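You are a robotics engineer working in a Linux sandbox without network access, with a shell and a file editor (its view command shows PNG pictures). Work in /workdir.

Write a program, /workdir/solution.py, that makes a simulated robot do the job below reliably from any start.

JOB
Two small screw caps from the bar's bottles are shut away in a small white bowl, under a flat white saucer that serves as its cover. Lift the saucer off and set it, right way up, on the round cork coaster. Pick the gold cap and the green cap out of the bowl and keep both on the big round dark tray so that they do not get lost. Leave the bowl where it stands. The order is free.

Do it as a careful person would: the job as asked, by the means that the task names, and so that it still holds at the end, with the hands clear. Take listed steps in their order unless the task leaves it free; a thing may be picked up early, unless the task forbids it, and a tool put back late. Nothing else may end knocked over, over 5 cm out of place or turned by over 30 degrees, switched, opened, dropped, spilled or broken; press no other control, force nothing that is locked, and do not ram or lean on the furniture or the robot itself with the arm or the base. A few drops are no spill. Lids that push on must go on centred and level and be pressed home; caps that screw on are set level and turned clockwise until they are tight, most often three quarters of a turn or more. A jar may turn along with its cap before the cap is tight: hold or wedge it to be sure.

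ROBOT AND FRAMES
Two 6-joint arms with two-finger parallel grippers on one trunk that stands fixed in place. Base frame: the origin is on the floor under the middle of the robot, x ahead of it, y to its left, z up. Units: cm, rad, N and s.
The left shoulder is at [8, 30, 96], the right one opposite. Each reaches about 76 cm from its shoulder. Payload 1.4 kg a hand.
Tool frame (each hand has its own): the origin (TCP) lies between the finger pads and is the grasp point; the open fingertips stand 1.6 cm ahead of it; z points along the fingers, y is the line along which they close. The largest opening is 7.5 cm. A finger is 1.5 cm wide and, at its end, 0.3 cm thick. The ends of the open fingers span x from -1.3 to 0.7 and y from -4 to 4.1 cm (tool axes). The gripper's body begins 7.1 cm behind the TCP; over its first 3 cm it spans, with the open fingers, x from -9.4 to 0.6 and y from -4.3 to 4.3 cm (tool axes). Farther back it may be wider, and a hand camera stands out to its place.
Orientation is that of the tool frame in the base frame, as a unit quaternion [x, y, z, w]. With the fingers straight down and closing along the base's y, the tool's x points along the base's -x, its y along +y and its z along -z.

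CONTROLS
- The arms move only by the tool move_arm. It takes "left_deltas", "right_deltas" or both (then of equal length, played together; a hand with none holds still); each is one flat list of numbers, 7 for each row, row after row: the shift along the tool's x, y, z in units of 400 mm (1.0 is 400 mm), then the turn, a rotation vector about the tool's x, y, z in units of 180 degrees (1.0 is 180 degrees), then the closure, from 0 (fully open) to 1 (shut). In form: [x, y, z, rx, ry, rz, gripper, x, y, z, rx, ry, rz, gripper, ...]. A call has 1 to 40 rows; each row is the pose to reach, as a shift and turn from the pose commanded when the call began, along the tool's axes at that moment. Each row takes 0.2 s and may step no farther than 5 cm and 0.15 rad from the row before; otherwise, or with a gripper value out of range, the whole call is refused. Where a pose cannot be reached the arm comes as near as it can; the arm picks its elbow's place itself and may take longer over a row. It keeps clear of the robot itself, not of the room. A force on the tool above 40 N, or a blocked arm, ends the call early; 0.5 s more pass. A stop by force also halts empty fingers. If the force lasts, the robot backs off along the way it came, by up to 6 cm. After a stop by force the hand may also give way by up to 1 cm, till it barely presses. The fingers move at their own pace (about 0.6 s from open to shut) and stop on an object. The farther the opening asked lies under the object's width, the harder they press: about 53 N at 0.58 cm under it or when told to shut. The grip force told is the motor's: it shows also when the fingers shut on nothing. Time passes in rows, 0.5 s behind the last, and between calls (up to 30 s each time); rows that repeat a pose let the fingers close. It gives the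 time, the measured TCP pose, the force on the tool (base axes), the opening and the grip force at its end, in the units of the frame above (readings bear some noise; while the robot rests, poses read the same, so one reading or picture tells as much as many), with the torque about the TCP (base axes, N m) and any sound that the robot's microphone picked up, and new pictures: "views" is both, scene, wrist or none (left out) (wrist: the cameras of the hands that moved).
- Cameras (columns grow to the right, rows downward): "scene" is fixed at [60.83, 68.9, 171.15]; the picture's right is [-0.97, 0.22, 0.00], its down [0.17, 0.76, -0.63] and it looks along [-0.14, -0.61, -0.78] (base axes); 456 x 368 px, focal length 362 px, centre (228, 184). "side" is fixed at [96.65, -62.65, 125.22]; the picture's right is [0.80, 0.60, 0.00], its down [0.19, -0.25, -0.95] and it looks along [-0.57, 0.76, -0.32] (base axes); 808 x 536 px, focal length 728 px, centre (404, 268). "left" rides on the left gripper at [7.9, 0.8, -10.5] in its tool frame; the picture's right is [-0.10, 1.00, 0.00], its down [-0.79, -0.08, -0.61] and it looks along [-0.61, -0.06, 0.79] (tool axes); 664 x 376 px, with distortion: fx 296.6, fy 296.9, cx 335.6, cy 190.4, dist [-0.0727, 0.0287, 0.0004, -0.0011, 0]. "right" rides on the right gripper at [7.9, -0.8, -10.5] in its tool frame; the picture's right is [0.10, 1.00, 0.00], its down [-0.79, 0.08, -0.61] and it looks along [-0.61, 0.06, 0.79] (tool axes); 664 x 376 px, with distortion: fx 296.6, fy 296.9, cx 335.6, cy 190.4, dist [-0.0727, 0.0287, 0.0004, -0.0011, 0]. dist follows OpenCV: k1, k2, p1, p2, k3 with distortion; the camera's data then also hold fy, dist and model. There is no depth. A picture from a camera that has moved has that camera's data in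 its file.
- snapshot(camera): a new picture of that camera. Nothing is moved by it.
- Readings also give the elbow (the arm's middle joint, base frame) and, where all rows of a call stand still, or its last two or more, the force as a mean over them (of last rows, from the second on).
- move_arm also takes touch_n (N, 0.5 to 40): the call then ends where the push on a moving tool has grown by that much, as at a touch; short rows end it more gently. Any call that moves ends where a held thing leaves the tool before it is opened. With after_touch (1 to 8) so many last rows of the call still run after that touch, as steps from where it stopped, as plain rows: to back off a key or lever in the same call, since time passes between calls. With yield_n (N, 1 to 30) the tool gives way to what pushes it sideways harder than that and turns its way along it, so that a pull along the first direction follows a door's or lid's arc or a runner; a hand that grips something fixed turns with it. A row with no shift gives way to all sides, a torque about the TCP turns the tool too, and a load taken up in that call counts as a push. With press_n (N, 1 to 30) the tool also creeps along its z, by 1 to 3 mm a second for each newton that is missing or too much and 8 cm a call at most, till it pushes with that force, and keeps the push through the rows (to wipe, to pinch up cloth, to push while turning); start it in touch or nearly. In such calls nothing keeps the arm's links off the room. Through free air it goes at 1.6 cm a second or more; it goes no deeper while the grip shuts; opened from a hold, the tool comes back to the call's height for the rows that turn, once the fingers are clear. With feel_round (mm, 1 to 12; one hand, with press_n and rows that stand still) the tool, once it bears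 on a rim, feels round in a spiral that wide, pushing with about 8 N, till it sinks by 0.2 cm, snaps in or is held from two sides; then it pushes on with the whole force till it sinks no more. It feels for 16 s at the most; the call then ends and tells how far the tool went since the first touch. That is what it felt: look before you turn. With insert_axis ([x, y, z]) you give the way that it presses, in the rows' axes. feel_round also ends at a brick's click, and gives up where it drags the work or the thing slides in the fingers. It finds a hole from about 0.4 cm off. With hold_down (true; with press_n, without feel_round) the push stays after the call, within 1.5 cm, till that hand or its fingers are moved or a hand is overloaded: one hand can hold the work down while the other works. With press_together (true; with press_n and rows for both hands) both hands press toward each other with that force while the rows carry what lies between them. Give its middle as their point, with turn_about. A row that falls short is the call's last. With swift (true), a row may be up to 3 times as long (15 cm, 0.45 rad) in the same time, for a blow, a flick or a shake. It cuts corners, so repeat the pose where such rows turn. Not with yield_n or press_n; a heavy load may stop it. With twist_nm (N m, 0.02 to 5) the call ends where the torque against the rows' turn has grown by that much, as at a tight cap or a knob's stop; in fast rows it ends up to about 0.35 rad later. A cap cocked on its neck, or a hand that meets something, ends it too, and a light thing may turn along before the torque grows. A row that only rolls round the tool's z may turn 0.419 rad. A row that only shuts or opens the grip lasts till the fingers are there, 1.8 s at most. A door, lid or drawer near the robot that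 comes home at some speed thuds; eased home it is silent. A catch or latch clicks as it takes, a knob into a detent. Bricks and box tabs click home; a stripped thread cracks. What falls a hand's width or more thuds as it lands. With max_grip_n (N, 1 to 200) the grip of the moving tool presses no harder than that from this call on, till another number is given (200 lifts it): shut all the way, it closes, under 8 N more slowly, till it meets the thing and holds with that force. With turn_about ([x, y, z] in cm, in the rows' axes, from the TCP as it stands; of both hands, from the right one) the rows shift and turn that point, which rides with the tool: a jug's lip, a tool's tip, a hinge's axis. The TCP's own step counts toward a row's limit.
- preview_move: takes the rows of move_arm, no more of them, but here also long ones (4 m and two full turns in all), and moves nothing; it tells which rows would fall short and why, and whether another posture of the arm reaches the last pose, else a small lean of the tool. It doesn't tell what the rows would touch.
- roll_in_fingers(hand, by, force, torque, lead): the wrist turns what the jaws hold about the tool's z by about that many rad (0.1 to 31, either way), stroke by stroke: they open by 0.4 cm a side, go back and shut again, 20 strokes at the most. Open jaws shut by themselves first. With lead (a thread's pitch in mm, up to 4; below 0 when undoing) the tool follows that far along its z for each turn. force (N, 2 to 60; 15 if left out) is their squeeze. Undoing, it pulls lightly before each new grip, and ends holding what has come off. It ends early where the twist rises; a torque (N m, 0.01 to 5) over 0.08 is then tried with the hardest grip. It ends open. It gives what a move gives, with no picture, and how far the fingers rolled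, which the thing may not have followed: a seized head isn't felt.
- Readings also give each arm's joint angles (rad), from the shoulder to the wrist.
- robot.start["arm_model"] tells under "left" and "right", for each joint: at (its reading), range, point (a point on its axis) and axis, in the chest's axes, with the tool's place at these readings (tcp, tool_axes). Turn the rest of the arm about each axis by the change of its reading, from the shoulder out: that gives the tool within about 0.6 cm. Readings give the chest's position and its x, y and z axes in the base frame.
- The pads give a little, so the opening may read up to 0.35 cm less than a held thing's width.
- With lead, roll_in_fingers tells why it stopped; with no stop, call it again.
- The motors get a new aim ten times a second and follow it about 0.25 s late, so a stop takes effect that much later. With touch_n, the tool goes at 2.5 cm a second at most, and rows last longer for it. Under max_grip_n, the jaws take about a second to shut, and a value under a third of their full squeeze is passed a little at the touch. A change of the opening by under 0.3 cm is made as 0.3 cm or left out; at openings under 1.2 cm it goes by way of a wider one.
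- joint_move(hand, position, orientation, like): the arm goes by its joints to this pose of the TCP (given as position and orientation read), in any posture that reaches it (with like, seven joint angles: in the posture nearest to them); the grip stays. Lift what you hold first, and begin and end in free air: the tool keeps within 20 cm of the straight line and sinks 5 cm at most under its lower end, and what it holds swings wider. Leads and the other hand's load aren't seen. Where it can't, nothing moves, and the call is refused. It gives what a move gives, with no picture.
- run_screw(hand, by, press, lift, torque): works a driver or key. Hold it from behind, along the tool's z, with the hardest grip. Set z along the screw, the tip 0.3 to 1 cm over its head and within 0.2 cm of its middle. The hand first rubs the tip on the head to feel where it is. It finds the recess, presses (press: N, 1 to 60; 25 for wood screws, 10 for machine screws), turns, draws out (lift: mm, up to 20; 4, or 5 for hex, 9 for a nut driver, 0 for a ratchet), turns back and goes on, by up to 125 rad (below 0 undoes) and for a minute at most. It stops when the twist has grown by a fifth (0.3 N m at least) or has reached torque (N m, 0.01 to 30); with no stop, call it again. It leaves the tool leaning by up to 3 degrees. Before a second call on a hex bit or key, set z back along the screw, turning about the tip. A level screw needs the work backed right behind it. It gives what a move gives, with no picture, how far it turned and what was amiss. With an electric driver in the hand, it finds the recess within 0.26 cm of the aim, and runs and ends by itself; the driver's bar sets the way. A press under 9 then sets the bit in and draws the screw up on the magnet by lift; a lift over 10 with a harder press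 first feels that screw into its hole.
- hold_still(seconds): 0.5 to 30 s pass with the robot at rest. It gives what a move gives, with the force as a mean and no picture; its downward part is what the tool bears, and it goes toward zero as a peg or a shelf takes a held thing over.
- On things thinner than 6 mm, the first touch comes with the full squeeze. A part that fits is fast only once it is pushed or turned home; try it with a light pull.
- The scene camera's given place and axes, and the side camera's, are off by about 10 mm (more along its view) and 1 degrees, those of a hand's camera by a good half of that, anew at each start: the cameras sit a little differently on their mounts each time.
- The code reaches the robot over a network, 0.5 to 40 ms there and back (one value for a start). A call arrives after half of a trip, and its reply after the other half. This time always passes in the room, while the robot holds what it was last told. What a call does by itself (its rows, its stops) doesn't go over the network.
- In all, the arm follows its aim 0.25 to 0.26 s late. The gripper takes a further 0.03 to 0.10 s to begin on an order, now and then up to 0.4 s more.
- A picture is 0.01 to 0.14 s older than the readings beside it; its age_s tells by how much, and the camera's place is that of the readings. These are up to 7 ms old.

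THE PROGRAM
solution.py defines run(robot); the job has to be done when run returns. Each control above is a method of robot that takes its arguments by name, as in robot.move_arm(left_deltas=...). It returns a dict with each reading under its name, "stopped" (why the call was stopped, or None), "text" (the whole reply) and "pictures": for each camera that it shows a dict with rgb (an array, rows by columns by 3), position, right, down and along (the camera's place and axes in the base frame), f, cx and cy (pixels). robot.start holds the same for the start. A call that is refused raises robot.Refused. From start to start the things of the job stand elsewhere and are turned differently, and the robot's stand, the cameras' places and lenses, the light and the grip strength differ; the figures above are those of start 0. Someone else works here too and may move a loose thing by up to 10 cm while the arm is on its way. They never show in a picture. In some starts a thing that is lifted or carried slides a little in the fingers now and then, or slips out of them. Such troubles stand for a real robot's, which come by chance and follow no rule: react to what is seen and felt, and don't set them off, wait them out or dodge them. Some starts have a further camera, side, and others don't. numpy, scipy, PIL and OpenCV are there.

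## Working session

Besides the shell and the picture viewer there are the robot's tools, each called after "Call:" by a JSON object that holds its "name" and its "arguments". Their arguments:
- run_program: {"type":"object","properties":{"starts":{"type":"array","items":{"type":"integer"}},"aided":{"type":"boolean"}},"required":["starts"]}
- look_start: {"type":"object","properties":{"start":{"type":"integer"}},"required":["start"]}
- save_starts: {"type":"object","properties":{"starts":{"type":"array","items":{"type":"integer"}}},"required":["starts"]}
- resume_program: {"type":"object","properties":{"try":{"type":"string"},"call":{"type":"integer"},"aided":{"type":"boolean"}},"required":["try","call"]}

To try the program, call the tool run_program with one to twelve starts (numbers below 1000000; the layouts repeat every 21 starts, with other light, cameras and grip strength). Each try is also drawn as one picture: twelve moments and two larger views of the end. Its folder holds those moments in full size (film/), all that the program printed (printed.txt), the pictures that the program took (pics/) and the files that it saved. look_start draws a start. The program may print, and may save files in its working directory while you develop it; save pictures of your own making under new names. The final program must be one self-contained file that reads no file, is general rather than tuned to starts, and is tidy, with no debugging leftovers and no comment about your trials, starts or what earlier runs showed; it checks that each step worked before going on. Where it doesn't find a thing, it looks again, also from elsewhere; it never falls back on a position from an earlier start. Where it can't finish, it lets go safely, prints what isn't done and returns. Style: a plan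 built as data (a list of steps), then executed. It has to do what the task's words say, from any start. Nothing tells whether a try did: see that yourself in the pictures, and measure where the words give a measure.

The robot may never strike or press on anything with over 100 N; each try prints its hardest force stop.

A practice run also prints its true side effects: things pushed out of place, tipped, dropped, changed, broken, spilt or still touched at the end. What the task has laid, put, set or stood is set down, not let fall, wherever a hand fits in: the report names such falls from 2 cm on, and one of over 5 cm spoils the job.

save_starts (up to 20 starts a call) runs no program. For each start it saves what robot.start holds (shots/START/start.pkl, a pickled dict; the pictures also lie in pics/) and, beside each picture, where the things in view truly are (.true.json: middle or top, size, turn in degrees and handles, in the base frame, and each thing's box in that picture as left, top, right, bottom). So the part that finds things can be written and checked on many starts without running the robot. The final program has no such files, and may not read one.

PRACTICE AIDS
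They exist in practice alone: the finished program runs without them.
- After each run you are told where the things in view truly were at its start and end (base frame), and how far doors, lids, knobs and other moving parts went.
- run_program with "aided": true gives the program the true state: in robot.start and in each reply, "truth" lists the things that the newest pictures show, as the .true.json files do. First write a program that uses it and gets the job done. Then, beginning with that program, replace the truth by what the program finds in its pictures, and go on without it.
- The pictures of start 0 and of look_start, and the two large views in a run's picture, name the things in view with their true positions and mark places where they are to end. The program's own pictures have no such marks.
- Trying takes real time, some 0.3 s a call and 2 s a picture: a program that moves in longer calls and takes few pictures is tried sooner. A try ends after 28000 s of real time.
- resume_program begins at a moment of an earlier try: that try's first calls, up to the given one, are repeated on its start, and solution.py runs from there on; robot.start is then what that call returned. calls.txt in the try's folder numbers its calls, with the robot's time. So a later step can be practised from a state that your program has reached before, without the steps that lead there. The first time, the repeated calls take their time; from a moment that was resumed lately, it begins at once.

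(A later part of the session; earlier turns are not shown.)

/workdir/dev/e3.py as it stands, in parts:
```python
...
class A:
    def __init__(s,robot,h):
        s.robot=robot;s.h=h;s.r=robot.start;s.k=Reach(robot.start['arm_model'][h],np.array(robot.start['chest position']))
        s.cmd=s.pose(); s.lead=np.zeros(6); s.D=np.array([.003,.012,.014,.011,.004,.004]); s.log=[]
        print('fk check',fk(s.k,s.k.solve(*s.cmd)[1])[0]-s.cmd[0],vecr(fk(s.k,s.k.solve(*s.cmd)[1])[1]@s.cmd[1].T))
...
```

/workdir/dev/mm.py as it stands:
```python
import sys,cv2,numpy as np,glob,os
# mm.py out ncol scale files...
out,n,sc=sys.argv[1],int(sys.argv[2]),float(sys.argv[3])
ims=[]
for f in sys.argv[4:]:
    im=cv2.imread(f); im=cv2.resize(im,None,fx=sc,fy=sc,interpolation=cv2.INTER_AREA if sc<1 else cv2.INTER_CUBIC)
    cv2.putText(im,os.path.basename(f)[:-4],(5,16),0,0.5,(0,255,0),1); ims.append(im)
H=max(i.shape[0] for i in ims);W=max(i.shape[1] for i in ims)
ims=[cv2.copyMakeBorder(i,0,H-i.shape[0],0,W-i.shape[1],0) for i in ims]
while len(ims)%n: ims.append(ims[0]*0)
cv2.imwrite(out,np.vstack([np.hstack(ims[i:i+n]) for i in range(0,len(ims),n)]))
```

View /tmp/a.png

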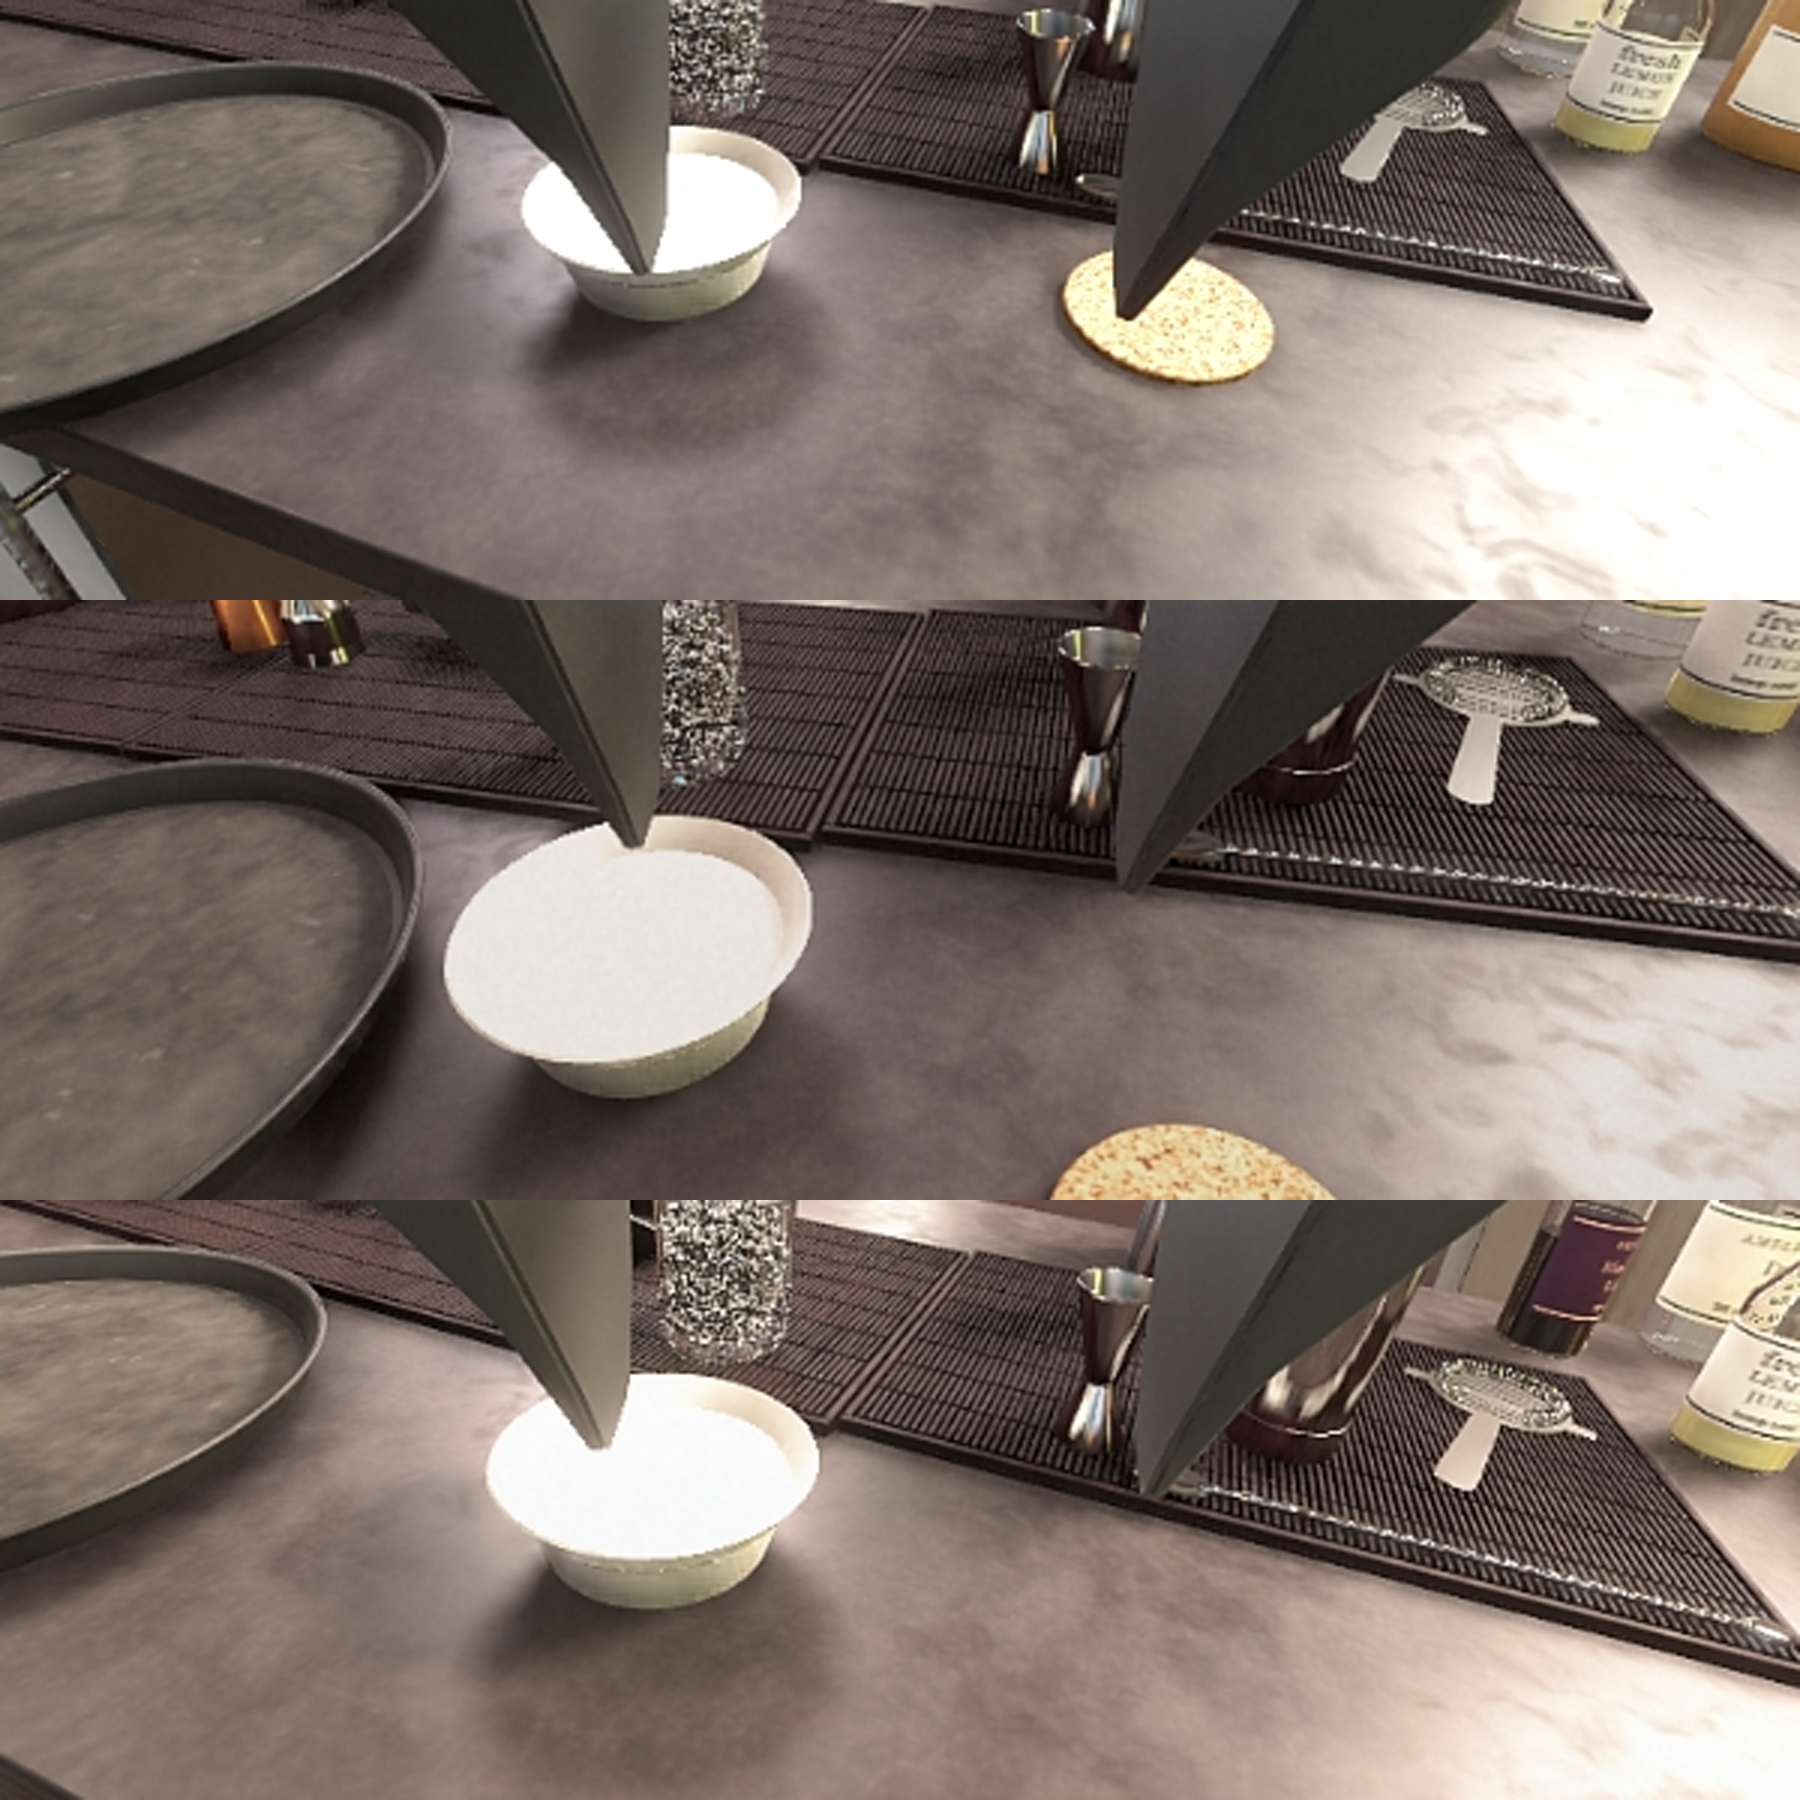

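```bash
mkdir -p /workdir/src && cd /workdir/src && cat > a_head.py <<'EOF'
"""Set the saucer from the bowl on the coaster, then put both caps on the tray.

The fixed cameras tell roughly where things are; the hand that is about to act then
looks for itself.  A level rim of known size and height also shows how far that
hand's readings are off.  Lengths are in cm and angles in rad, in the base frame.
"""
from collections import namedtuple

import cv2
import numpy as np
from scipy.ndimage import map_coordinates
from scipy.optimize import least_squares, minimize
from scipy.spatial.transform import Rotation

UP = np.array([0.0, 0.0, 1.0])
COUNTER = 90.0
FULL_OPENING = 7.5

# A round thing: outer radius, inner radius at the rim and at the floor (0 if it
# counts as solid), height, and the height of the face that things stand on.
Shape = namedtuple("Shape", "radius mouth bed height floor")
SHAPES = {
    "saucer": Shape(6.72, 6.4, 5.3, 1.75, 0.3),
    "bowl": Shape(5.5, 5.15, 4.3, 2.9, 0.5),
    "coaster": Shape(5.0, 0.0, 0.0, 0.6, 0.6),
    "tray": Shape(17.5, 16.7, 15.8, 2.4, 0.35),
    "gold": Shape(1.55, 0.0, 0.0, 2.0, 2.0),
    "green": Shape(1.55, 0.0, 0.0, 2.0, 2.0),
}
CAPS = ("gold", "green")
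CAP = SHAPES["gold"]


# ---------------------------------------------------------------- geometry

def unit(v):
    v = np.asarray(v, float)
    return v / np.maximum(np.linalg.norm(v, axis=-1, keepdims=True), 1e-9)


def turn(vector):
    return Rotation.from_rotvec(vector).as_matrix()


def turn_vector(matrix):
    return Rotation.from_matrix(matrix).as_rotvec()


def turn_between(a, b):
    axis = np.cross(a, b)
    return turn(unit(axis) * np.arctan2(np.linalg.norm(axis), np.dot(a, b)))


def heading(yaw):
    return np.stack([np.cos(yaw), np.sin(yaw), np.zeros_like(yaw)], -1)


def bearing(v):
    return np.arctan2(v[..., 1], v[..., 0])


def apart(a, b):
    """Distance as seen from above."""
    return np.linalg.norm((np.asarray(a) - b)[..., :2], axis=-1)


def frame(yaw, tilt, roll=0.0):
    """Tool axes with the fingers tilted from straight down toward the heading yaw."""
    yaw, tilt, roll = np.broadcast_arrays(yaw, tilt, roll)
    return Rotation.from_euler("ZYZ", np.stack([yaw, np.pi - tilt, roll], -1)).as_matrix()


def circle(centre, normal, radius, count=48):
    spokes = heading(np.linspace(0, 2 * np.pi, count, endpoint=False))
    return np.asarray(centre)[..., None, :] + radius * spokes @ turn_between(UP, normal).T


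def grid(*axes):
    return np.stack(np.meshgrid(*axes, indexing="ij"), -1).reshape(-1, len(axes))


def span(half, step):
    count = int(half / step + 1e-6)
    return step * np.arange(-count, count + 1)


EOF
cat > b_vision.py <<'EOF'
# ---------------------------------------------------------------- vision

Rim = namedtuple("Rim", "centre normal quality")
Cap = namedtuple("Cap", "centre axis quality")


def camera_pose(picture):
    u, _, vt = np.linalg.svd(np.column_stack([picture[k] for k in ("right", "down", "along")]))
    return np.array(picture["position"], float), u @ vt


class View:
    """A picture, its camera's pose and the pixels that are not blocked."""

    def __init__(self, picture, pose=None):
        self.rgb = np.asarray(picture["rgb"], np.float32)
        self.origin, self.axes = pose or camera_pose(picture)
        self.focal = np.array([picture["f"], picture.get("fy", picture["f"])], float)
        self.middle = np.array([picture["cx"], picture["cy"]], float) - 0.5
        self.lens = np.array(picture.get("dist", np.zeros(5)), float)
        self.grey = 16 * np.sqrt(self.rgb.mean(2) + 4)
        self.free = np.zeros(self.grey.shape, np.uint8)
        self.free[2:-2, 2:-2] = 1

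    def project(self, points):
        q = (np.asarray(points) - self.origin) @ self.axes
        depth = np.maximum(q[..., 2], 0.5)
        x, y = q[..., 0] / depth, q[..., 1] / depth
        k1, k2, p1, p2, k3 = self.lens
        r = np.minimum(x * x + y * y, 4.0)
        gain = 1 + r * (k1 + r * (k2 + r * k3))
        bent = [x * gain + 2 * p1 * x * y + p2 * (r + 2 * x * x),
                y * gain + 2 * p2 * x * y + p1 * (r + 2 * y * y)]
        return np.stack(bent, -1) * self.focal + self.middle

    def ray(self, pixel):
        flat = ((np.asarray(pixel, float) - self.middle) / self.focal).reshape(1, 1, 2)
        return unit(self.axes @ np.append(cv2.undistortPoints(flat, np.eye(3), self.lens), 1))

    def scale(self, point):
        """Pixels to a cm at this point."""
        return self.focal[0] / max(np.dot(point - self.origin, self.axes[:, 2]), 8.0)

    def at(self, image, pixels):
        x, y = np.moveaxis(np.rint(pixels).astype(int), -1, 0)
        return image[y.clip(0, image.shape[0] - 1), x.clip(0, image.shape[1] - 1)]

    def slopes(self, blur):
        """Brightness gradient, scaled so that a step reads as its height."""
        smooth = cv2.GaussianBlur(self.grey, (0, 0), blur) * (2.5 * blur / 8)
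        return np.dstack([cv2.Sobel(smooth, cv2.CV_32F, 1, 0), cv2.Sobel(smooth, cv2.CV_32F, 0, 1)])

    def hull(self, points):
        return cv2.convexHull(np.rint(self.project(points).clip(-4000, 4000)).astype(np.int32))

    def block(self, points):
        hull = self.hull(points)
        cv2.fillConvexPoly(self.free, hull, 0)
        cv2.polylines(self.free, [hull], True, 0, 7)

    def edges(self, pixels, normals, reach, signed):
        """The strongest step along each normal: its pixel, and whether there is one."""
        offsets = span(reach, 0.25)
        probes = pixels[:, None] + offsets[:, None] * normals[:, None]
        smooth = cv2.GaussianBlur(self.grey, (0, 0), 0.7)
        profile = map_coordinates(smooth, [probes[..., 1], probes[..., 0]], order=1, mode="nearest")
        slope = 4 * np.gradient(profile, axis=1)
        slope = (slope if signed else np.abs(slope)) * (1 - 0.5 * (offsets / reach) ** 2)
        best = slope.argmax(1)
        found = pixels + offsets[best, None] * normals
        inner = (best > 0) & (best < len(offsets) - 1)
        return found, (slope.max(1) > 1.5) & inner & (self.at(self.free, found) > 0)


def inward(pixels):
    tangent = unit(np.roll(pixels, -1, -2) - np.roll(pixels, 1, -2))
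    return np.stack([tangent[..., 1], -tangent[..., 0]], -1)


def edge_support(slopes, normals, signed):
    """Near 1 where the picture has an edge across the normal, 0 where it has none."""
    across = np.sum(slopes * normals, -1)
    along = np.abs(slopes[..., 0] * normals[..., 1] - slopes[..., 1] * normals[..., 0])
    clean = (across if signed else np.abs(across)) - 2 * along
    return np.maximum(clean, 0) / (np.abs(across) + 2 * along + (10 if signed else 5))


def colour_fits(view, name, centres, normal):
    """From 0 to 1: whether what lies inside these rims has the thing's colour."""
    shape = SHAPES[name]
    pixels = view.project(circle(centres, normal, 0.65 * shape.radius, 12))
    weight = view.at(view.free, pixels)[..., None] + 1e-6
    smooth = cv2.blur(view.rgb, (3, 3))
    red, green, blue = np.moveaxis((view.at(smooth, pixels) * weight).sum(-2) / weight.sum(-2), -1, 0)
    light = (red + green + blue) / (3 * np.percentile(view.rgb, 99.9))
    warm = (red - blue) / (red + 10)
    grade = {"saucer": np.minimum((light - 0.5) / 0.2, (0.25 - warm) / 0.1),
             "bowl": np.minimum((light - 0.3) / 0.15, (0.45 - warm) / 0.1),
             "coaster": np.minimum((light - 0.3) / 0.15, (warm - 0.06) / 0.06),
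             "tray": (0.85 - light) / 0.2}
    return np.clip(grade[name], 0, 1)


def rim_quality(view, name, centres, normal, slopes, least_seen):
    pixels = view.project(circle(centres, normal, SHAPES[name].radius))
    seen = view.at(view.free, pixels)
    support = edge_support(view.at(slopes, pixels), inward(pixels), name != "tray")
    return (support * seen).sum(-1) / np.maximum(seen.sum(-1), least_seen * seen.shape[-1])


def fit_rim(view, name, centre, normal, prior, lean):
    """Draw a circle onto the edges near it; its normal keeps within about lean of the prior."""
    upright = turn_between(UP, prior)
    radius = SHAPES[name].radius

    def pose(x):
        return x[:3], upright @ unit([x[3], x[4], 1])

    def outline(x):
        return view.project(circle(*pose(x), radius, 120))

    x = np.r_[centre, (upright.T @ normal)[:2]]
    first = max(3.0, 0.7 * view.scale(centre))
    for reach in (first, max(2.5, first / 2), max(2.0, first / 4), 2.0):
        pixels = outline(x)
        normals = inward(pixels)
        found, good = view.edges(pixels, normals, reach, name != "tray")
        soft = reach / 4

        def misfit(x):
            miss = np.sum((outline(x) - found) * normals, 1)[good] / soft
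            return np.r_[np.sign(miss) * np.sqrt(np.log1p(miss ** 2)), x[3:] / lean, (x[:3] - centre) / 2]

        x = least_squares(misfit, x, x_scale=[1, 1, 1, 0.1, 0.1], max_nfev=15).x
    return pose(x)


def find_rim(view, name, guess, spread, rise, lean, normals=(UP,), least_seen=0.6):
    """The best rim within spread (sideways) and rise (in height) of the guess."""
    scale = view.scale(guess)
    step = float(np.clip(2.5 / scale, 0.45, 0.7))
    centres = guess + grid(span(spread, step), span(spread, step), span(rise, 0.6))
    centres = centres[apart(centres, guess) <= spread]
    coarse, fine = view.slopes(max(1.2, 0.3 * scale)), view.slopes(1.2)
    seeds = []
    for normal in normals:
        colour = colour_fits(view, name, centres, normal)
        likely, colour = centres[colour > 0.3], colour[colour > 0.3]
        score = colour * rim_quality(view, name, likely, normal, coarse, least_seen)
        for _ in range(min(3, len(likely))):
            i = score.argmax()
            seeds.append((score[i], likely[i], normal))
            score[np.linalg.norm(likely - likely[i], axis=1) < 1.3] = 0
    best = Rim(guess, UP, 0.0)
    for _, centre, prior in sorted(seeds, key=lambda seed: -seed[0])[:4]:
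        centre, normal = fit_rim(view, name, centre, prior, prior, lean)
        quality = (colour_fits(view, name, centre, normal)
                   * rim_quality(view, name, centre, normal, fine, least_seen))
        if quality > best.quality and abs(centre[2] - guess[2]) < rise + 1.5:
            best = Rim(centre, normal, float(quality))
    return best


EOF
cat > /workdir/dev/tv1.py <<'EOF'
import sys,pickle,json,os,time
exec(open('../src/a_head.py').read()+open('../src/b_vision.py').read())
np.set_printoptions(precision=1,suppress=True,linewidth=200)
N={'saucer':('lemon slice dish',94.65),'coaster':('spare coaster',90.6),'tray':('round tray',92.4)}
for s in sorted(map(int,os.listdir('../shots'))):
    d=pickle.load(open(f'../shots/{s}/start.pkl','rb')); T={}
    for c in d['pictures']:
        for t in json.load(open(f'../shots/{s}/pics/000_{c}.true.json'))['things']: T[t['name']]=t
    for c in('scene','side'):
        if c not in d['pictures']: continue
        v=View(d['pictures'][c]); out=f'{s:2d} {c:5s}'; t0=time.time()
        for n,(tn,z) in N.items():
            r=find_rim(v,n,np.array([55,0,z]),50,1.3,.02); e=r.centre-np.r_[T[tn]['centre'][:2],z]
            out+=f' | {n[:2]} {r.quality:.2f} {e} {"BAD" if np.linalg.norm(e)>4.5 else ""}'
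        print(out,'%.1f'%(time.time()-t0),flush=True)
EOF
cd ../dev; timeout 560 python3 tv1.py
```

```text
 0 scene | sa 0.69 [-0.5  1.   1.4]  | co 0.67 [-0.7 -0.8 -0. ]  | tr 0.67 [-0.8 -0.7 -1.6]  2.1Traceback (most recent call last):
  File "/workdir/dev/tv1.py", line 13, in <module>
    r=find_rim(v,n,np.array([55,0,z]),50,1.3,.02); e=r.centre-np.r_[T[tn]['centre'][:2],z]
  File "<string>", line 230, in find_rim
  File "<string>", line 137, in slopes
cv2.error: OpenCV(4.12.0) /io/opencv/modules/imgproc/src/filter.simd.hpp:3096: error: (-213:The function/feature is not implemented) Unsupported combination of buffer format (=6), and destination format (=5) in function 'getLinearColumnFilter'
```

```bash
cd /workdir/src; sed -i 's/smooth = cv2.GaussianBlur(self.grey, (0, 0), blur) \* (2.5 \* blur \/ 8)/smooth = cv2.GaussianBlur(self.grey, (0, 0), blur) * float(2.5 * blur \/ 8)/' b_vision.py; cd ../dev; timeout 560 python3 tv1.py
```

```text
 0 scene | sa 0.69 [-0.5  1.   1.4]  | co 0.67 [-0.7 -0.8 -0. ]  | tr 0.67 [-0.8 -0.7 -1.6]  1.9
 0 side  | sa 0.55 [ 0.7 -1.7  0.9]  | co 0.63 [-0.5  0.4  0.1]  | tr 0.41 [-1.1  1.6 -0.5]  3.6
 1 scene | sa 0.77 [3.2 1.3 1.2]  | co 0.70 [2.  1.4 0.4]  | tr 0.60 [ 2.1  1.3 -0.1]  2.8
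 1 side  | sa 0.77 [1.  2.  0.9]  | co 0.68 [0.1 0.8 0. ]  | tr 0.67 [-0.5  0.9 -0.1]  3.3
 2 scene | sa 0.75 [1.1 1.  0.4]  | co 0.69 [ 0.   0.3 -0.8]  | tr 0.62 [-0.3  0.5 -2.4]  1.8
 2 side  | sa 0.76 [ 0.6 -1.8  0.6]  | co 0.61 [ 0.5 -0.9  0.1]  | tr 0.63 [ 0.4 -0.2  0.1]  3.7
 4 scene | sa 0.00 [-3.  6.  0.] BAD | co 0.66 [ 0.  -0.4  2. ]  | tr 0.60 [ 1.   2.  -1.6]  3.8
 4 side  | sa 0.77 [1.8 0.2 1.4]  | co 0.30 [-2.   0.6 -0.7]  | tr 0.55 [0.2 1.  0.5]  3.5
 6 scene | sa 0.23 [-2.   1.7 -1.1]  | co 0.17 [11.7 32.4  2.4] BAD | tr 0.42 [-1.7  2.  -1.5]  2.1
 6 side  | sa 0.60 [1.9 1.  1.7]  | co 0.67 [-0.5 -1.7  0.8]  | tr 0.63 [-1.  -0.8  0.3]  3.6
 7 scene | sa 0.56 [ 1.3 -1.2  1.4]  | co 0.60 [ 2.1 -1.9  2.1]  | tr 0.52 [ 0.9 -1.1  0.1]  2.7
 7 side  | sa 0.71 [1.3 0.6 0.3]  | co 0.65 [ 0.3 -0.6 -0.4]  | tr 0.60 [-0.4 -0.2 -0.8]  3.3
 8 scene | sa 0.71 [1.4 0.4 2.3]  | co 0.70 [ 1.4 -0.9  1.1]  | tr 0.76 [ 1.  -2.4 -1.3]  3.4
 8 side  | sa 0.72 [ 0.2 -0.  -0.2]  | co 0.61 [-0.6 -0.1 -0.8]  | tr 0.68 [-1.5  0.2 -1.1]  3.2
 9 scene | sa 0.77 [1.4 0.2 2.2]  | co 0.74 [0.8 0.8 0.9]  | tr 0.54 [ 0.7  1.5 -0.3]  2.1
 9 side  | sa 0.64 [0.2 1.3 0.9]  | co 0.43 [ 0.1 -1.2  0.3]  | tr 0.50 [-0.1 -1.1 -0.4]  4.4
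10 scene | sa 0.69 [0.3 0.9 0.3]  | co 0.33 [ 0.1 -0.3 -0.8]  | tr 0.66 [-0.4 -1.3 -1.9]  3.1
10 side  | sa 0.68 [ 1.3  0.9 -0.1]  | co 0.51 [-0.7 -0.6 -1.4]  | tr 0.65 [ 0.2  0.3 -0.6]  3.3
11 scene | sa 0.69 [-0.4  0.7 -0.5]  | co 0.68 [-0.6 -0.5 -1.7]  | tr 0.69 [-1.7 -0.7 -1.6]  2.9
11 side  | sa 0.63 [0.3 0.  1. ]  | co 0.59 [-1.6 -0.1 -0.1]  | tr 0.64 [-2.5  0.   0.2]  3.1
12 scene | sa 0.69 [0.  0.4 0.1]  | co 0.64 [-0.8 -0.7 -1.5]  | tr 0.43 [0.3 1.1 1.2]  3.0
12 side  | sa 0.72 [2.2 2.7 2.1]  | co 0.62 [-0.5 -0.2  0.5]  | tr 0.66 [-1.3  0.2  0.1]  3.0
13 scene | sa 0.69 [-2.6  0.9  0.1]  | co 0.72 [-2.9  1.8 -0.8]  | tr 0.57 [-3.7  3.2 -1.7] BAD 2.1
13 side  | sa 0.55 [0.3 0.7 0.2]  | co 0.37 [ 0.1 -0.1 -0.1]  | tr 0.73 [-0.5 -0.9 -0.7]  3.9
14 scene | sa 0.72 [-0.5  2.4 -1.2]  | co 0.65 [-1.1  1.7 -2.8]  | tr 0.56 [-0.   2.9 -0.6]  2.9
14 side  | sa 0.67 [ 0.2 -0.5  0.6]  | co 0.65 [-0.6 -0.9  0. ]  | tr 0.65 [-1.6 -0.5  0.3]  3.5
15 scene | sa 0.69 [-0.6  1.6  0.2]  | co 0.67 [-0.5  0.5 -1.2]  | tr 0.71 [-0.2  0.8 -2.2]  3.5
15 side  | sa 0.69 [-0.4 -2.2  0. ]  | co 0.66 [ 0.1 -1.  -0.4]  | tr 0.40 [-1.3 -5.5  1.2] BAD 4.2
16 scene | sa 0.76 [-0.5 -0.8  1.9]  | co 0.75 [-0.8 -0.1  1. ]  | tr 0.49 [-1.7  1.9 -1.7]  1.4
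16 side  | sa 0.74 [ 1.6 -0.3  0.9]  | co 0.48 [ 0.4 -0.2  0.1]  | tr 0.61 [-0.4 -0.1 -0.2]  3.7
17 scene | sa 0.00 [-3.  6.  0.] BAD | co 0.66 [-0.2 -0.8  1.3]  | tr 0.69 [-0.4 -1.1 -1. ]  1.7
17 side  | sa 0.69 [1.3 1.2 1. ]  | co 0.63 [0.2 0.3 0.6]  | tr 0.65 [0.6 0.6 0.5]  3.7
18 scene | sa 0.72 [1.4 1.3 0.6]  | co 0.70 [ 0.8  0.  -0.8]  | tr 0.63 [ 0.1 -0.1 -1.2]  3.4
18 side  | sa 0.78 [2.1 0.3 1.3]  | co 0.40 [-0.2  1.7 -0.3]  | tr 0.42 [0.5 1.8 0.3]  3.6
19 scene | sa 0.00 [-3.  6.  0.] BAD | co 0.12 [-38.7  38.3   2.2] BAD | tr 0.61 [ 1.6  2.3 -0.8]  2.1
19 side  | sa 0.48 [-0.1  0.3 -0.1]  | co 0.63 [ 0.3 -0.6  0.6]  | tr 0.46 [ 0.1 -0.1 -0.1]  4.0
20 scene | sa 0.73 [-0.3 -0.1  0.9]  | co 0.73 [ 0.1  0.8 -0.4]  | tr 0.48 [ 0.5  1.9 -2. ]  2.1
20 side  | sa 0.73 [0.9 0.7 1.5]  | co 0.67 [-0.7  0.4  0.6]  | tr 0.65 [-0.1  0.6  1.1]  3.9
21 scene | sa 0.29 [0.  2.  2.2]  | co 0.42 [ 1.6 -0.3 -0.1]  | tr 0.57 [ 2.3 -0.2 -2.3]  1.7
21 side  | sa 0.76 [ 0.7  0.6 -0.5]  | co 0.69 [-0.1 -0.8 -1.4]  | tr 0.60 [-0.7 -0.4 -1.1]  3.6
22 scene | sa 0.74 [0.6 1.  0.4]  | co 0.70 [-0.2  0.8 -0.6]  | tr 0.53 [-1.9  1.2 -1.1]  2.7
22 side  | sa 0.66 [-0.6 -0.4 -0.6]  | co 0.52 [-1.2 -1.9 -1.2]  | tr 0.71 [-1.7 -1.8 -1.2]  3.7
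23 scene | sa 0.76 [0.9 0.1 0.8]  | co 0.68 [ 0.4 -0.4 -0.2]  | tr 0.61 [-1.  -0.8 -1.7]  2.1
23 side  | sa 0.77 [-0.1 -1.4 -0.3]  | co 0.69 [-0.2 -0.7 -0.8]  | tr 0.61 [-1.7  0.8 -2.1]  3.6
25 scene | sa 0.73 [-0.5 -1.3  1.6]  | co 0.74 [-0.  -0.6  0.5]  | tr 0.36 [ 0.  -3.3  1.6]  1.9
25 side  | sa 0.71 [ 0.9 -0.6  0.8]  | co 0.61 [0.8 0.5 0.1]  | tr 0.57 [0.9 1.6 0.2]  3.4
27 scene | sa 0.69 [0.1 0.2 1.5]  | co 0.58 [-0.3 -0.1  1.1]  | tr 0.59 [-2.5 -1.3 -1.7]  1.9
27 side  | sa 0.76 [ 1.6 -1.3 -0.1]  | co 0.70 [ 1.1 -0.4 -0.7]  | tr 0.54 [ 0.3  1.2 -1.7]  3.4
28 scene | sa 0.73 [-0.5  0.6  0.4]  | co 0.61 [-1.6 -0.2 -0.5]  | tr 0.62 [-1.5  0.  -1.4]  2.2
28 side  | sa 0.65 [ 0.6 -0.7 -1.3]  | co 0.61 [ 0.9 -0.5 -1.3]  | tr 0.54 [-0.7 -0.6 -1.8]  3.4
29 scene | sa 0.22 [-0.3  0.1  2.1]  | co 0.22 [ 0.7 -1.8  0.9]  | tr 0.59 [ 0.7 -1.5 -1. ]  1.6
29 side  | sa 0.65 [2.9 0.9 1.6]  | co 0.55 [-0.5  1.   0.3]  | tr 0.56 [-0.6  1.4  0.3]  3.6
30 scene | sa 0.75 [1.8 1.  2.3]  | co 0.74 [1.5 2.1 1.3]  | tr 0.49 [1.6 3.4 1.2]  1.9
30 side  | sa 0.65 [1.6 0.1 1.3]  | co 0.65 [ 0.1 -1.3  0.8]  | tr 0.65 [ 0.3 -1.   0.5]  3.5
31 scene | sa 0.63 [-0.1  0.2  1.5]  | co 0.62 [-1.3 -0.5  0.6]  | tr 0.63 [-2.5 -0.8 -1.2]  1.9
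31 side  | sa 0.72 [ 0.  -0.6  0.8]  | co 0.68 [-0.1  0.3  0.1]  | tr 0.50 [-0.7  2.3 -0.6]  3.7
32 scene | sa 0.76 [ 0.7  1.3 -0. ]  | co 0.73 [-0.2  1.4 -0.7]  | tr 0.53 [-1.3  1.1 -2.8]  2.2
32 side  | sa 0.80 [ 1.8 -0.9  0.6]  | co 0.56 [ 0.6 -0.2 -0.4]  | tr 0.57 [ 0.4  0.4 -0.4]  3.5
33 scene | sa 0.71 [-0.7  0.7  0.3]  | co 0.64 [-0.5 -0.7 -1.5]  | tr 0.71 [-0.7 -0.  -1.7]  3.4
33 side  | sa 0.77 [1.  0.5 0. ]  | co 0.58 [-0.3  0.6 -0.6]  | tr 0.63 [-0.6  0.9 -1. ]  3.3
34 scene | sa 0.71 [-0.4  0.2  1.7]  | co 0.17 [-3.2 55.4 -1.3] BAD | tr 0.61 [ 0.8  2.1 -1.9]  2.5
34 side  | sa 0.77 [-0.1 -0.7 -0.3]  | co 0.65 [-0.4 -0.1 -0.8]  | tr 0.55 [-0.9  0.9 -1.3]  3.5
35 scene | sa 0.73 [ 0.3 -0.9  0.7]  | co 0.73 [-0.3 -1.3 -0.1]  | tr 0.61 [-2.  -1.1 -0.5]  2.1
35 side  | sa 0.74 [0.  1.5 0. ]  | co 0.67 [-0.5  0.3 -0.7]  | tr 0.65 [-0.5  0.3 -1.1]  3.9
36 scene | sa 0.71 [-0.4  1.4  0.6]  | co 0.72 [-1.4  2.2 -0.7]  | tr 0.40 [-2.2  3.8 -1.6] BAD 2.3
36 side  | sa 0.74 [ 0.4 -0.8 -0. ]  | co 0.70 [ 0.1 -1.7 -0.4]  | tr 0.69 [-0.5 -2.1 -0.9]  3.6
37 scene | sa 0.71 [1.6 0.2 0.9]  | co 0.17 [-28.5  37.7  -1.6] BAD | tr 0.68 [ 1.  -0.8 -1.4]  3.3
37 side  | sa 0.71 [ 2.  -0.1  0.7]  | co 0.43 [1.  0.  0.2]  | tr 0.60 [ 0.1  0.1 -0.2]  3.7
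38 scene | sa 0.75 [-1.2  0.3  1.9]  | co 0.76 [-1.1  1.1  0.8]  | tr 0.54 [-2.2  3.1 -2. ]  1.5
38 side  | sa 0.74 [0.3 0.8 0.4]  | co 0.68 [-0.3 -0.6 -0.2]  | tr 0.68 [-0.6 -0.7 -0.8]  3.9
39 scene | sa 0.71 [-0.3  0.8 -0.1]  | co 0.73 [-1.4  0.8 -0.9]  | tr 0.56 [-1.4  0.9 -1.3]  3.2
39 side  | sa 0.62 [0.3 1.9 0.6]  | co 0.49 [ 0.1 -0.4 -0.3]  | tr 0.74 [-0.2  0.1 -0.1]  4.5
```

```bash
cd /workdir/dev; cat > tv2.py <<'EOF'
import sys,pickle,json,os,time
exec(open('../src/a_head.py').read()+open('../src/b_vision.py').read())
np.set_printoptions(precision=2,suppress=True,linewidth=200)
N={'saucer':('lemon slice dish',94.65),'coaster':('spare coaster',90.6),'tray':('round tray',92.4)}
res={n:[] for n in N}
for s in sorted(map(int,os.listdir('../shots'))):
    d=pickle.load(open(f'../shots/{s}/start.pkl','rb')); T={}
    for c in d['pictures']:
        for t in json.load(open(f'../shots/{s}/pics/000_{c}.true.json'))['things']: T[t['name']]=t
    for c in('scene','side'):
        v=View(d['pictures'][c])
        for n,(tn,z) in N.items():
            px=v.project(circle(np.r_[T[tn]['centre'][:2],z],UP,.4*SHAPES[n].radius,24)); col=np.median(v.at(v.rgb,px),0)
            res[n].append((round((col[0]-col[2])/(col[0]+10),2),round(col.mean()/np.percentile(v.rgb,99.9),2),s,c))
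for n in N:
    a=sorted(res[n]); print(n,'warm',[(float(x[0]),x[2],x[3]) for x in a[:7]+a[-4:]]); a=sorted(res[n],key=lambda x:x[1]); print(n,'light',[(round(float(x[1]),2),x[2]) for x in a[:4]+a[-4:]])
EOF
python3 tv2.py | sed 's/\(0\.[0-9][0-9]\)[0-9]*/\1/g'; python3 mm.py /tmp/a.png 4 1.0 $(for s in 10 19 21 29 34 37 17 36; do ls ../shots/$s/pics/*scene.png; done)
```

```text
saucer warm [(-0.05, 18, 'scene'), (-0.05, 35, 'scene'), (-0.03, 34, 'scene'), (-0.02, 12, 'scene'), (-0.01, 7, 'scene'), (-0.01, 6, 'side'), (-0.01, 15, 'side'), (0.09, 37, 'side'), (0.10, 14, 'side'), (0.12, 1, 'scene'), (0.12, 8, 'side')]
saucer light [(0.88, 14), (0.88, 21), (0.91, 22), (0.92, 11), (1.0, 38), (1.0, 38), (1.0, 39), (1.0, 39)]
coaster warm [(0.0, 6, 'scene'), (0.00, 34, 'scene'), (0.00, 19, 'scene'), (0.05, 37, 'scene'), (0.09, 10, 'scene'), (0.10, 12, 'scene'), (0.10, 4, 'scene'), (0.50, 30, 'scene'), (0.51, 34, 'side'), (0.51, 14, 'side'), (0.51, 1, 'scene')]
coaster light [(0.43, 29), (0.51, 11), (0.51, 28), (0.56, 34), (0.95, 29), (0.98, 34), (0.99, 19), (1.0, 6)]
tray warm [(0.07, 19, 'scene'), (0.10, 35, 'scene'), (0.10, 25, 'side'), (0.10, 18, 'scene'), (0.10, 34, 'scene'), (0.11, 6, 'side'), (0.11, 28, 'scene'), (0.23, 0, 'scene'), (0.25, 1, 'scene'), (0.28, 14, 'scene'), (0.31, 30, 'scene')]
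tray light [(0.26, 14), (0.27, 28), (0.28, 8), (0.29, 11), (0.55, 19), (0.55, 39), (0.57, 34), (0.64, 6)]
```

View /tmp/a.png

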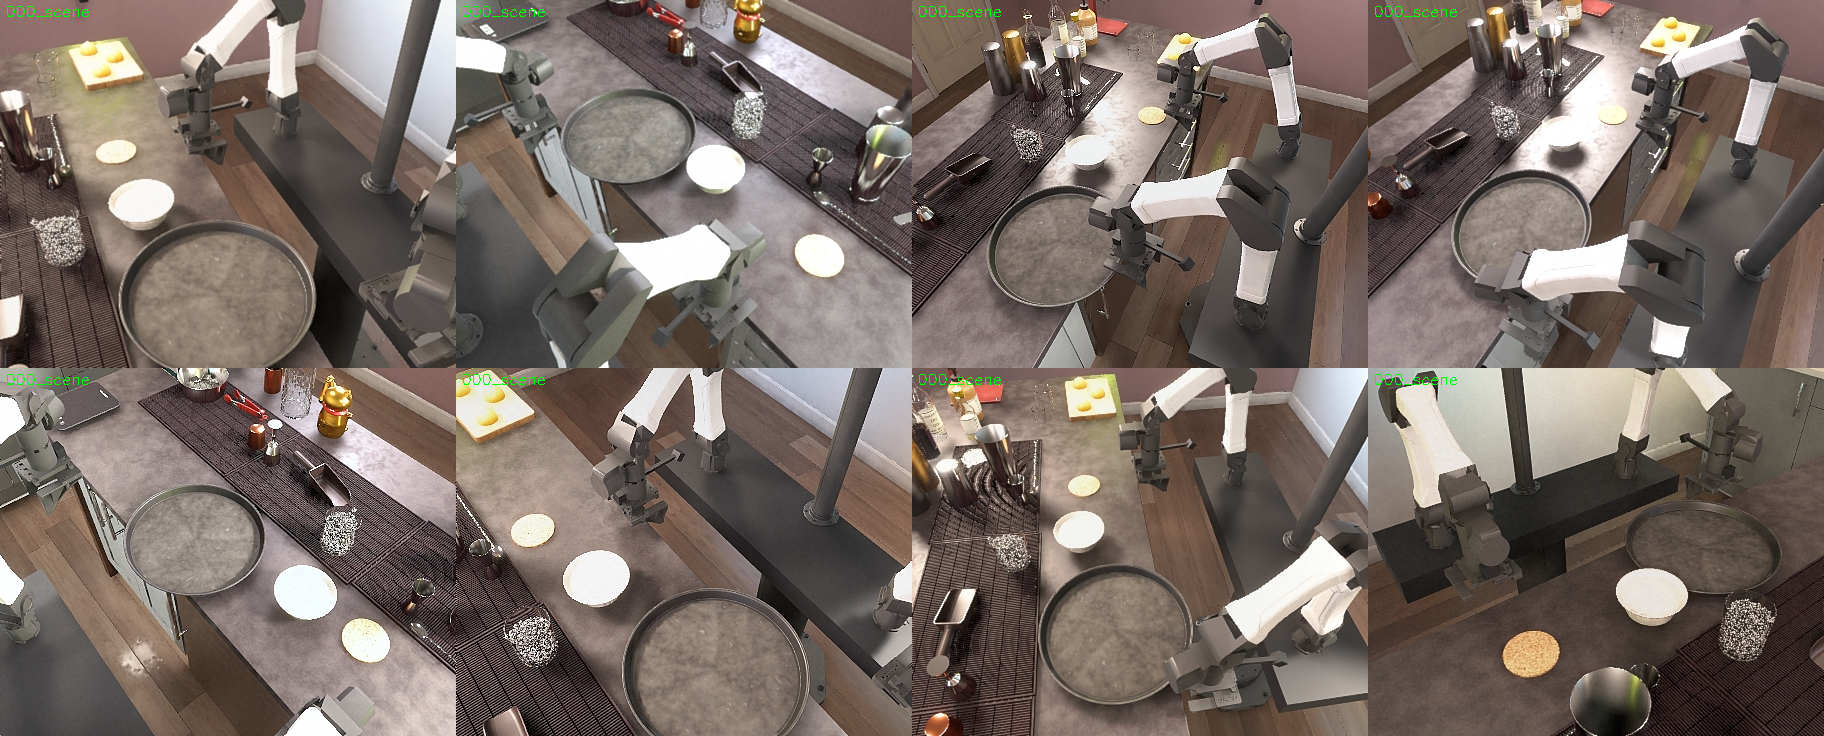

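```bash
cd /workdir/dev; cat > tv3.py <<'EOF'
import sys,pickle,json,os,time
exec(open('../src/a_head.py').read()+open('../src/b_vision.py').read())
ims=[]
def tint(rgb,name):
    r,g,b=np.moveaxis(cv2.GaussianBlur(rgb,(0,0),.6),-1,0)
    if name=='gold': return np.minimum(((r+g)/2-b)/((r+g)/2+25)/0.8,(g/(r+5)-.45)/.2)
    return np.minimum((g-r)/(g+20)/.4,(g-b+.35*g)/(g+20)/.3)
for run in('003_start2','004_start6','004_start9'):
    log=pickle.load(open(f'../runs/{run}/log.pkl','rb'))
    for e in log:
        t,r=e[0],e[-1]
        for h,p in (r.get('pictures') or {}).items():
            if t not in('bowl','c6','cback','b1','b0','b2','end'): continue
            caps=[c for c in r.get('truth',[]) if c['name']=='lid']
            if not caps: continue
            v=View(p); c=np.array(caps[-1]['centre']); u=v.project(c); s=v.scale(c)*5
            if not v.at(v.free,u): continue
            M=np.array([[75/s,0,90-u[0]*75/s],[0,75/s,75-u[1]*75/s]])
            m=np.dstack([np.clip(tint(v.rgb,'gold'),0,1),np.clip(tint(v.rgb,'green'),0,1),0*v.grey]); m[...,2]=(m.max(2)>.5)*.7; m=m*255
            ims.append(np.vstack([cv2.warpAffine(x.astype(np.float32),M,(180,150)) for x in(v.rgb,m)])[:,:,::-1])
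n=10
while len(ims)%n: ims.append(ims[0]*0)
cv2.imwrite('/tmp/a.png',np.vstack([np.hstack(ims[i:i+n]) for i in range(0,len(ims),n)]))
EOF
python3 tv3.py
```

```text
[ WARN:0@0.619] global loadsave.cpp:1063 imwrite_ Unsupported depth image for selected encoder is fallbacked to CV_8U.
```

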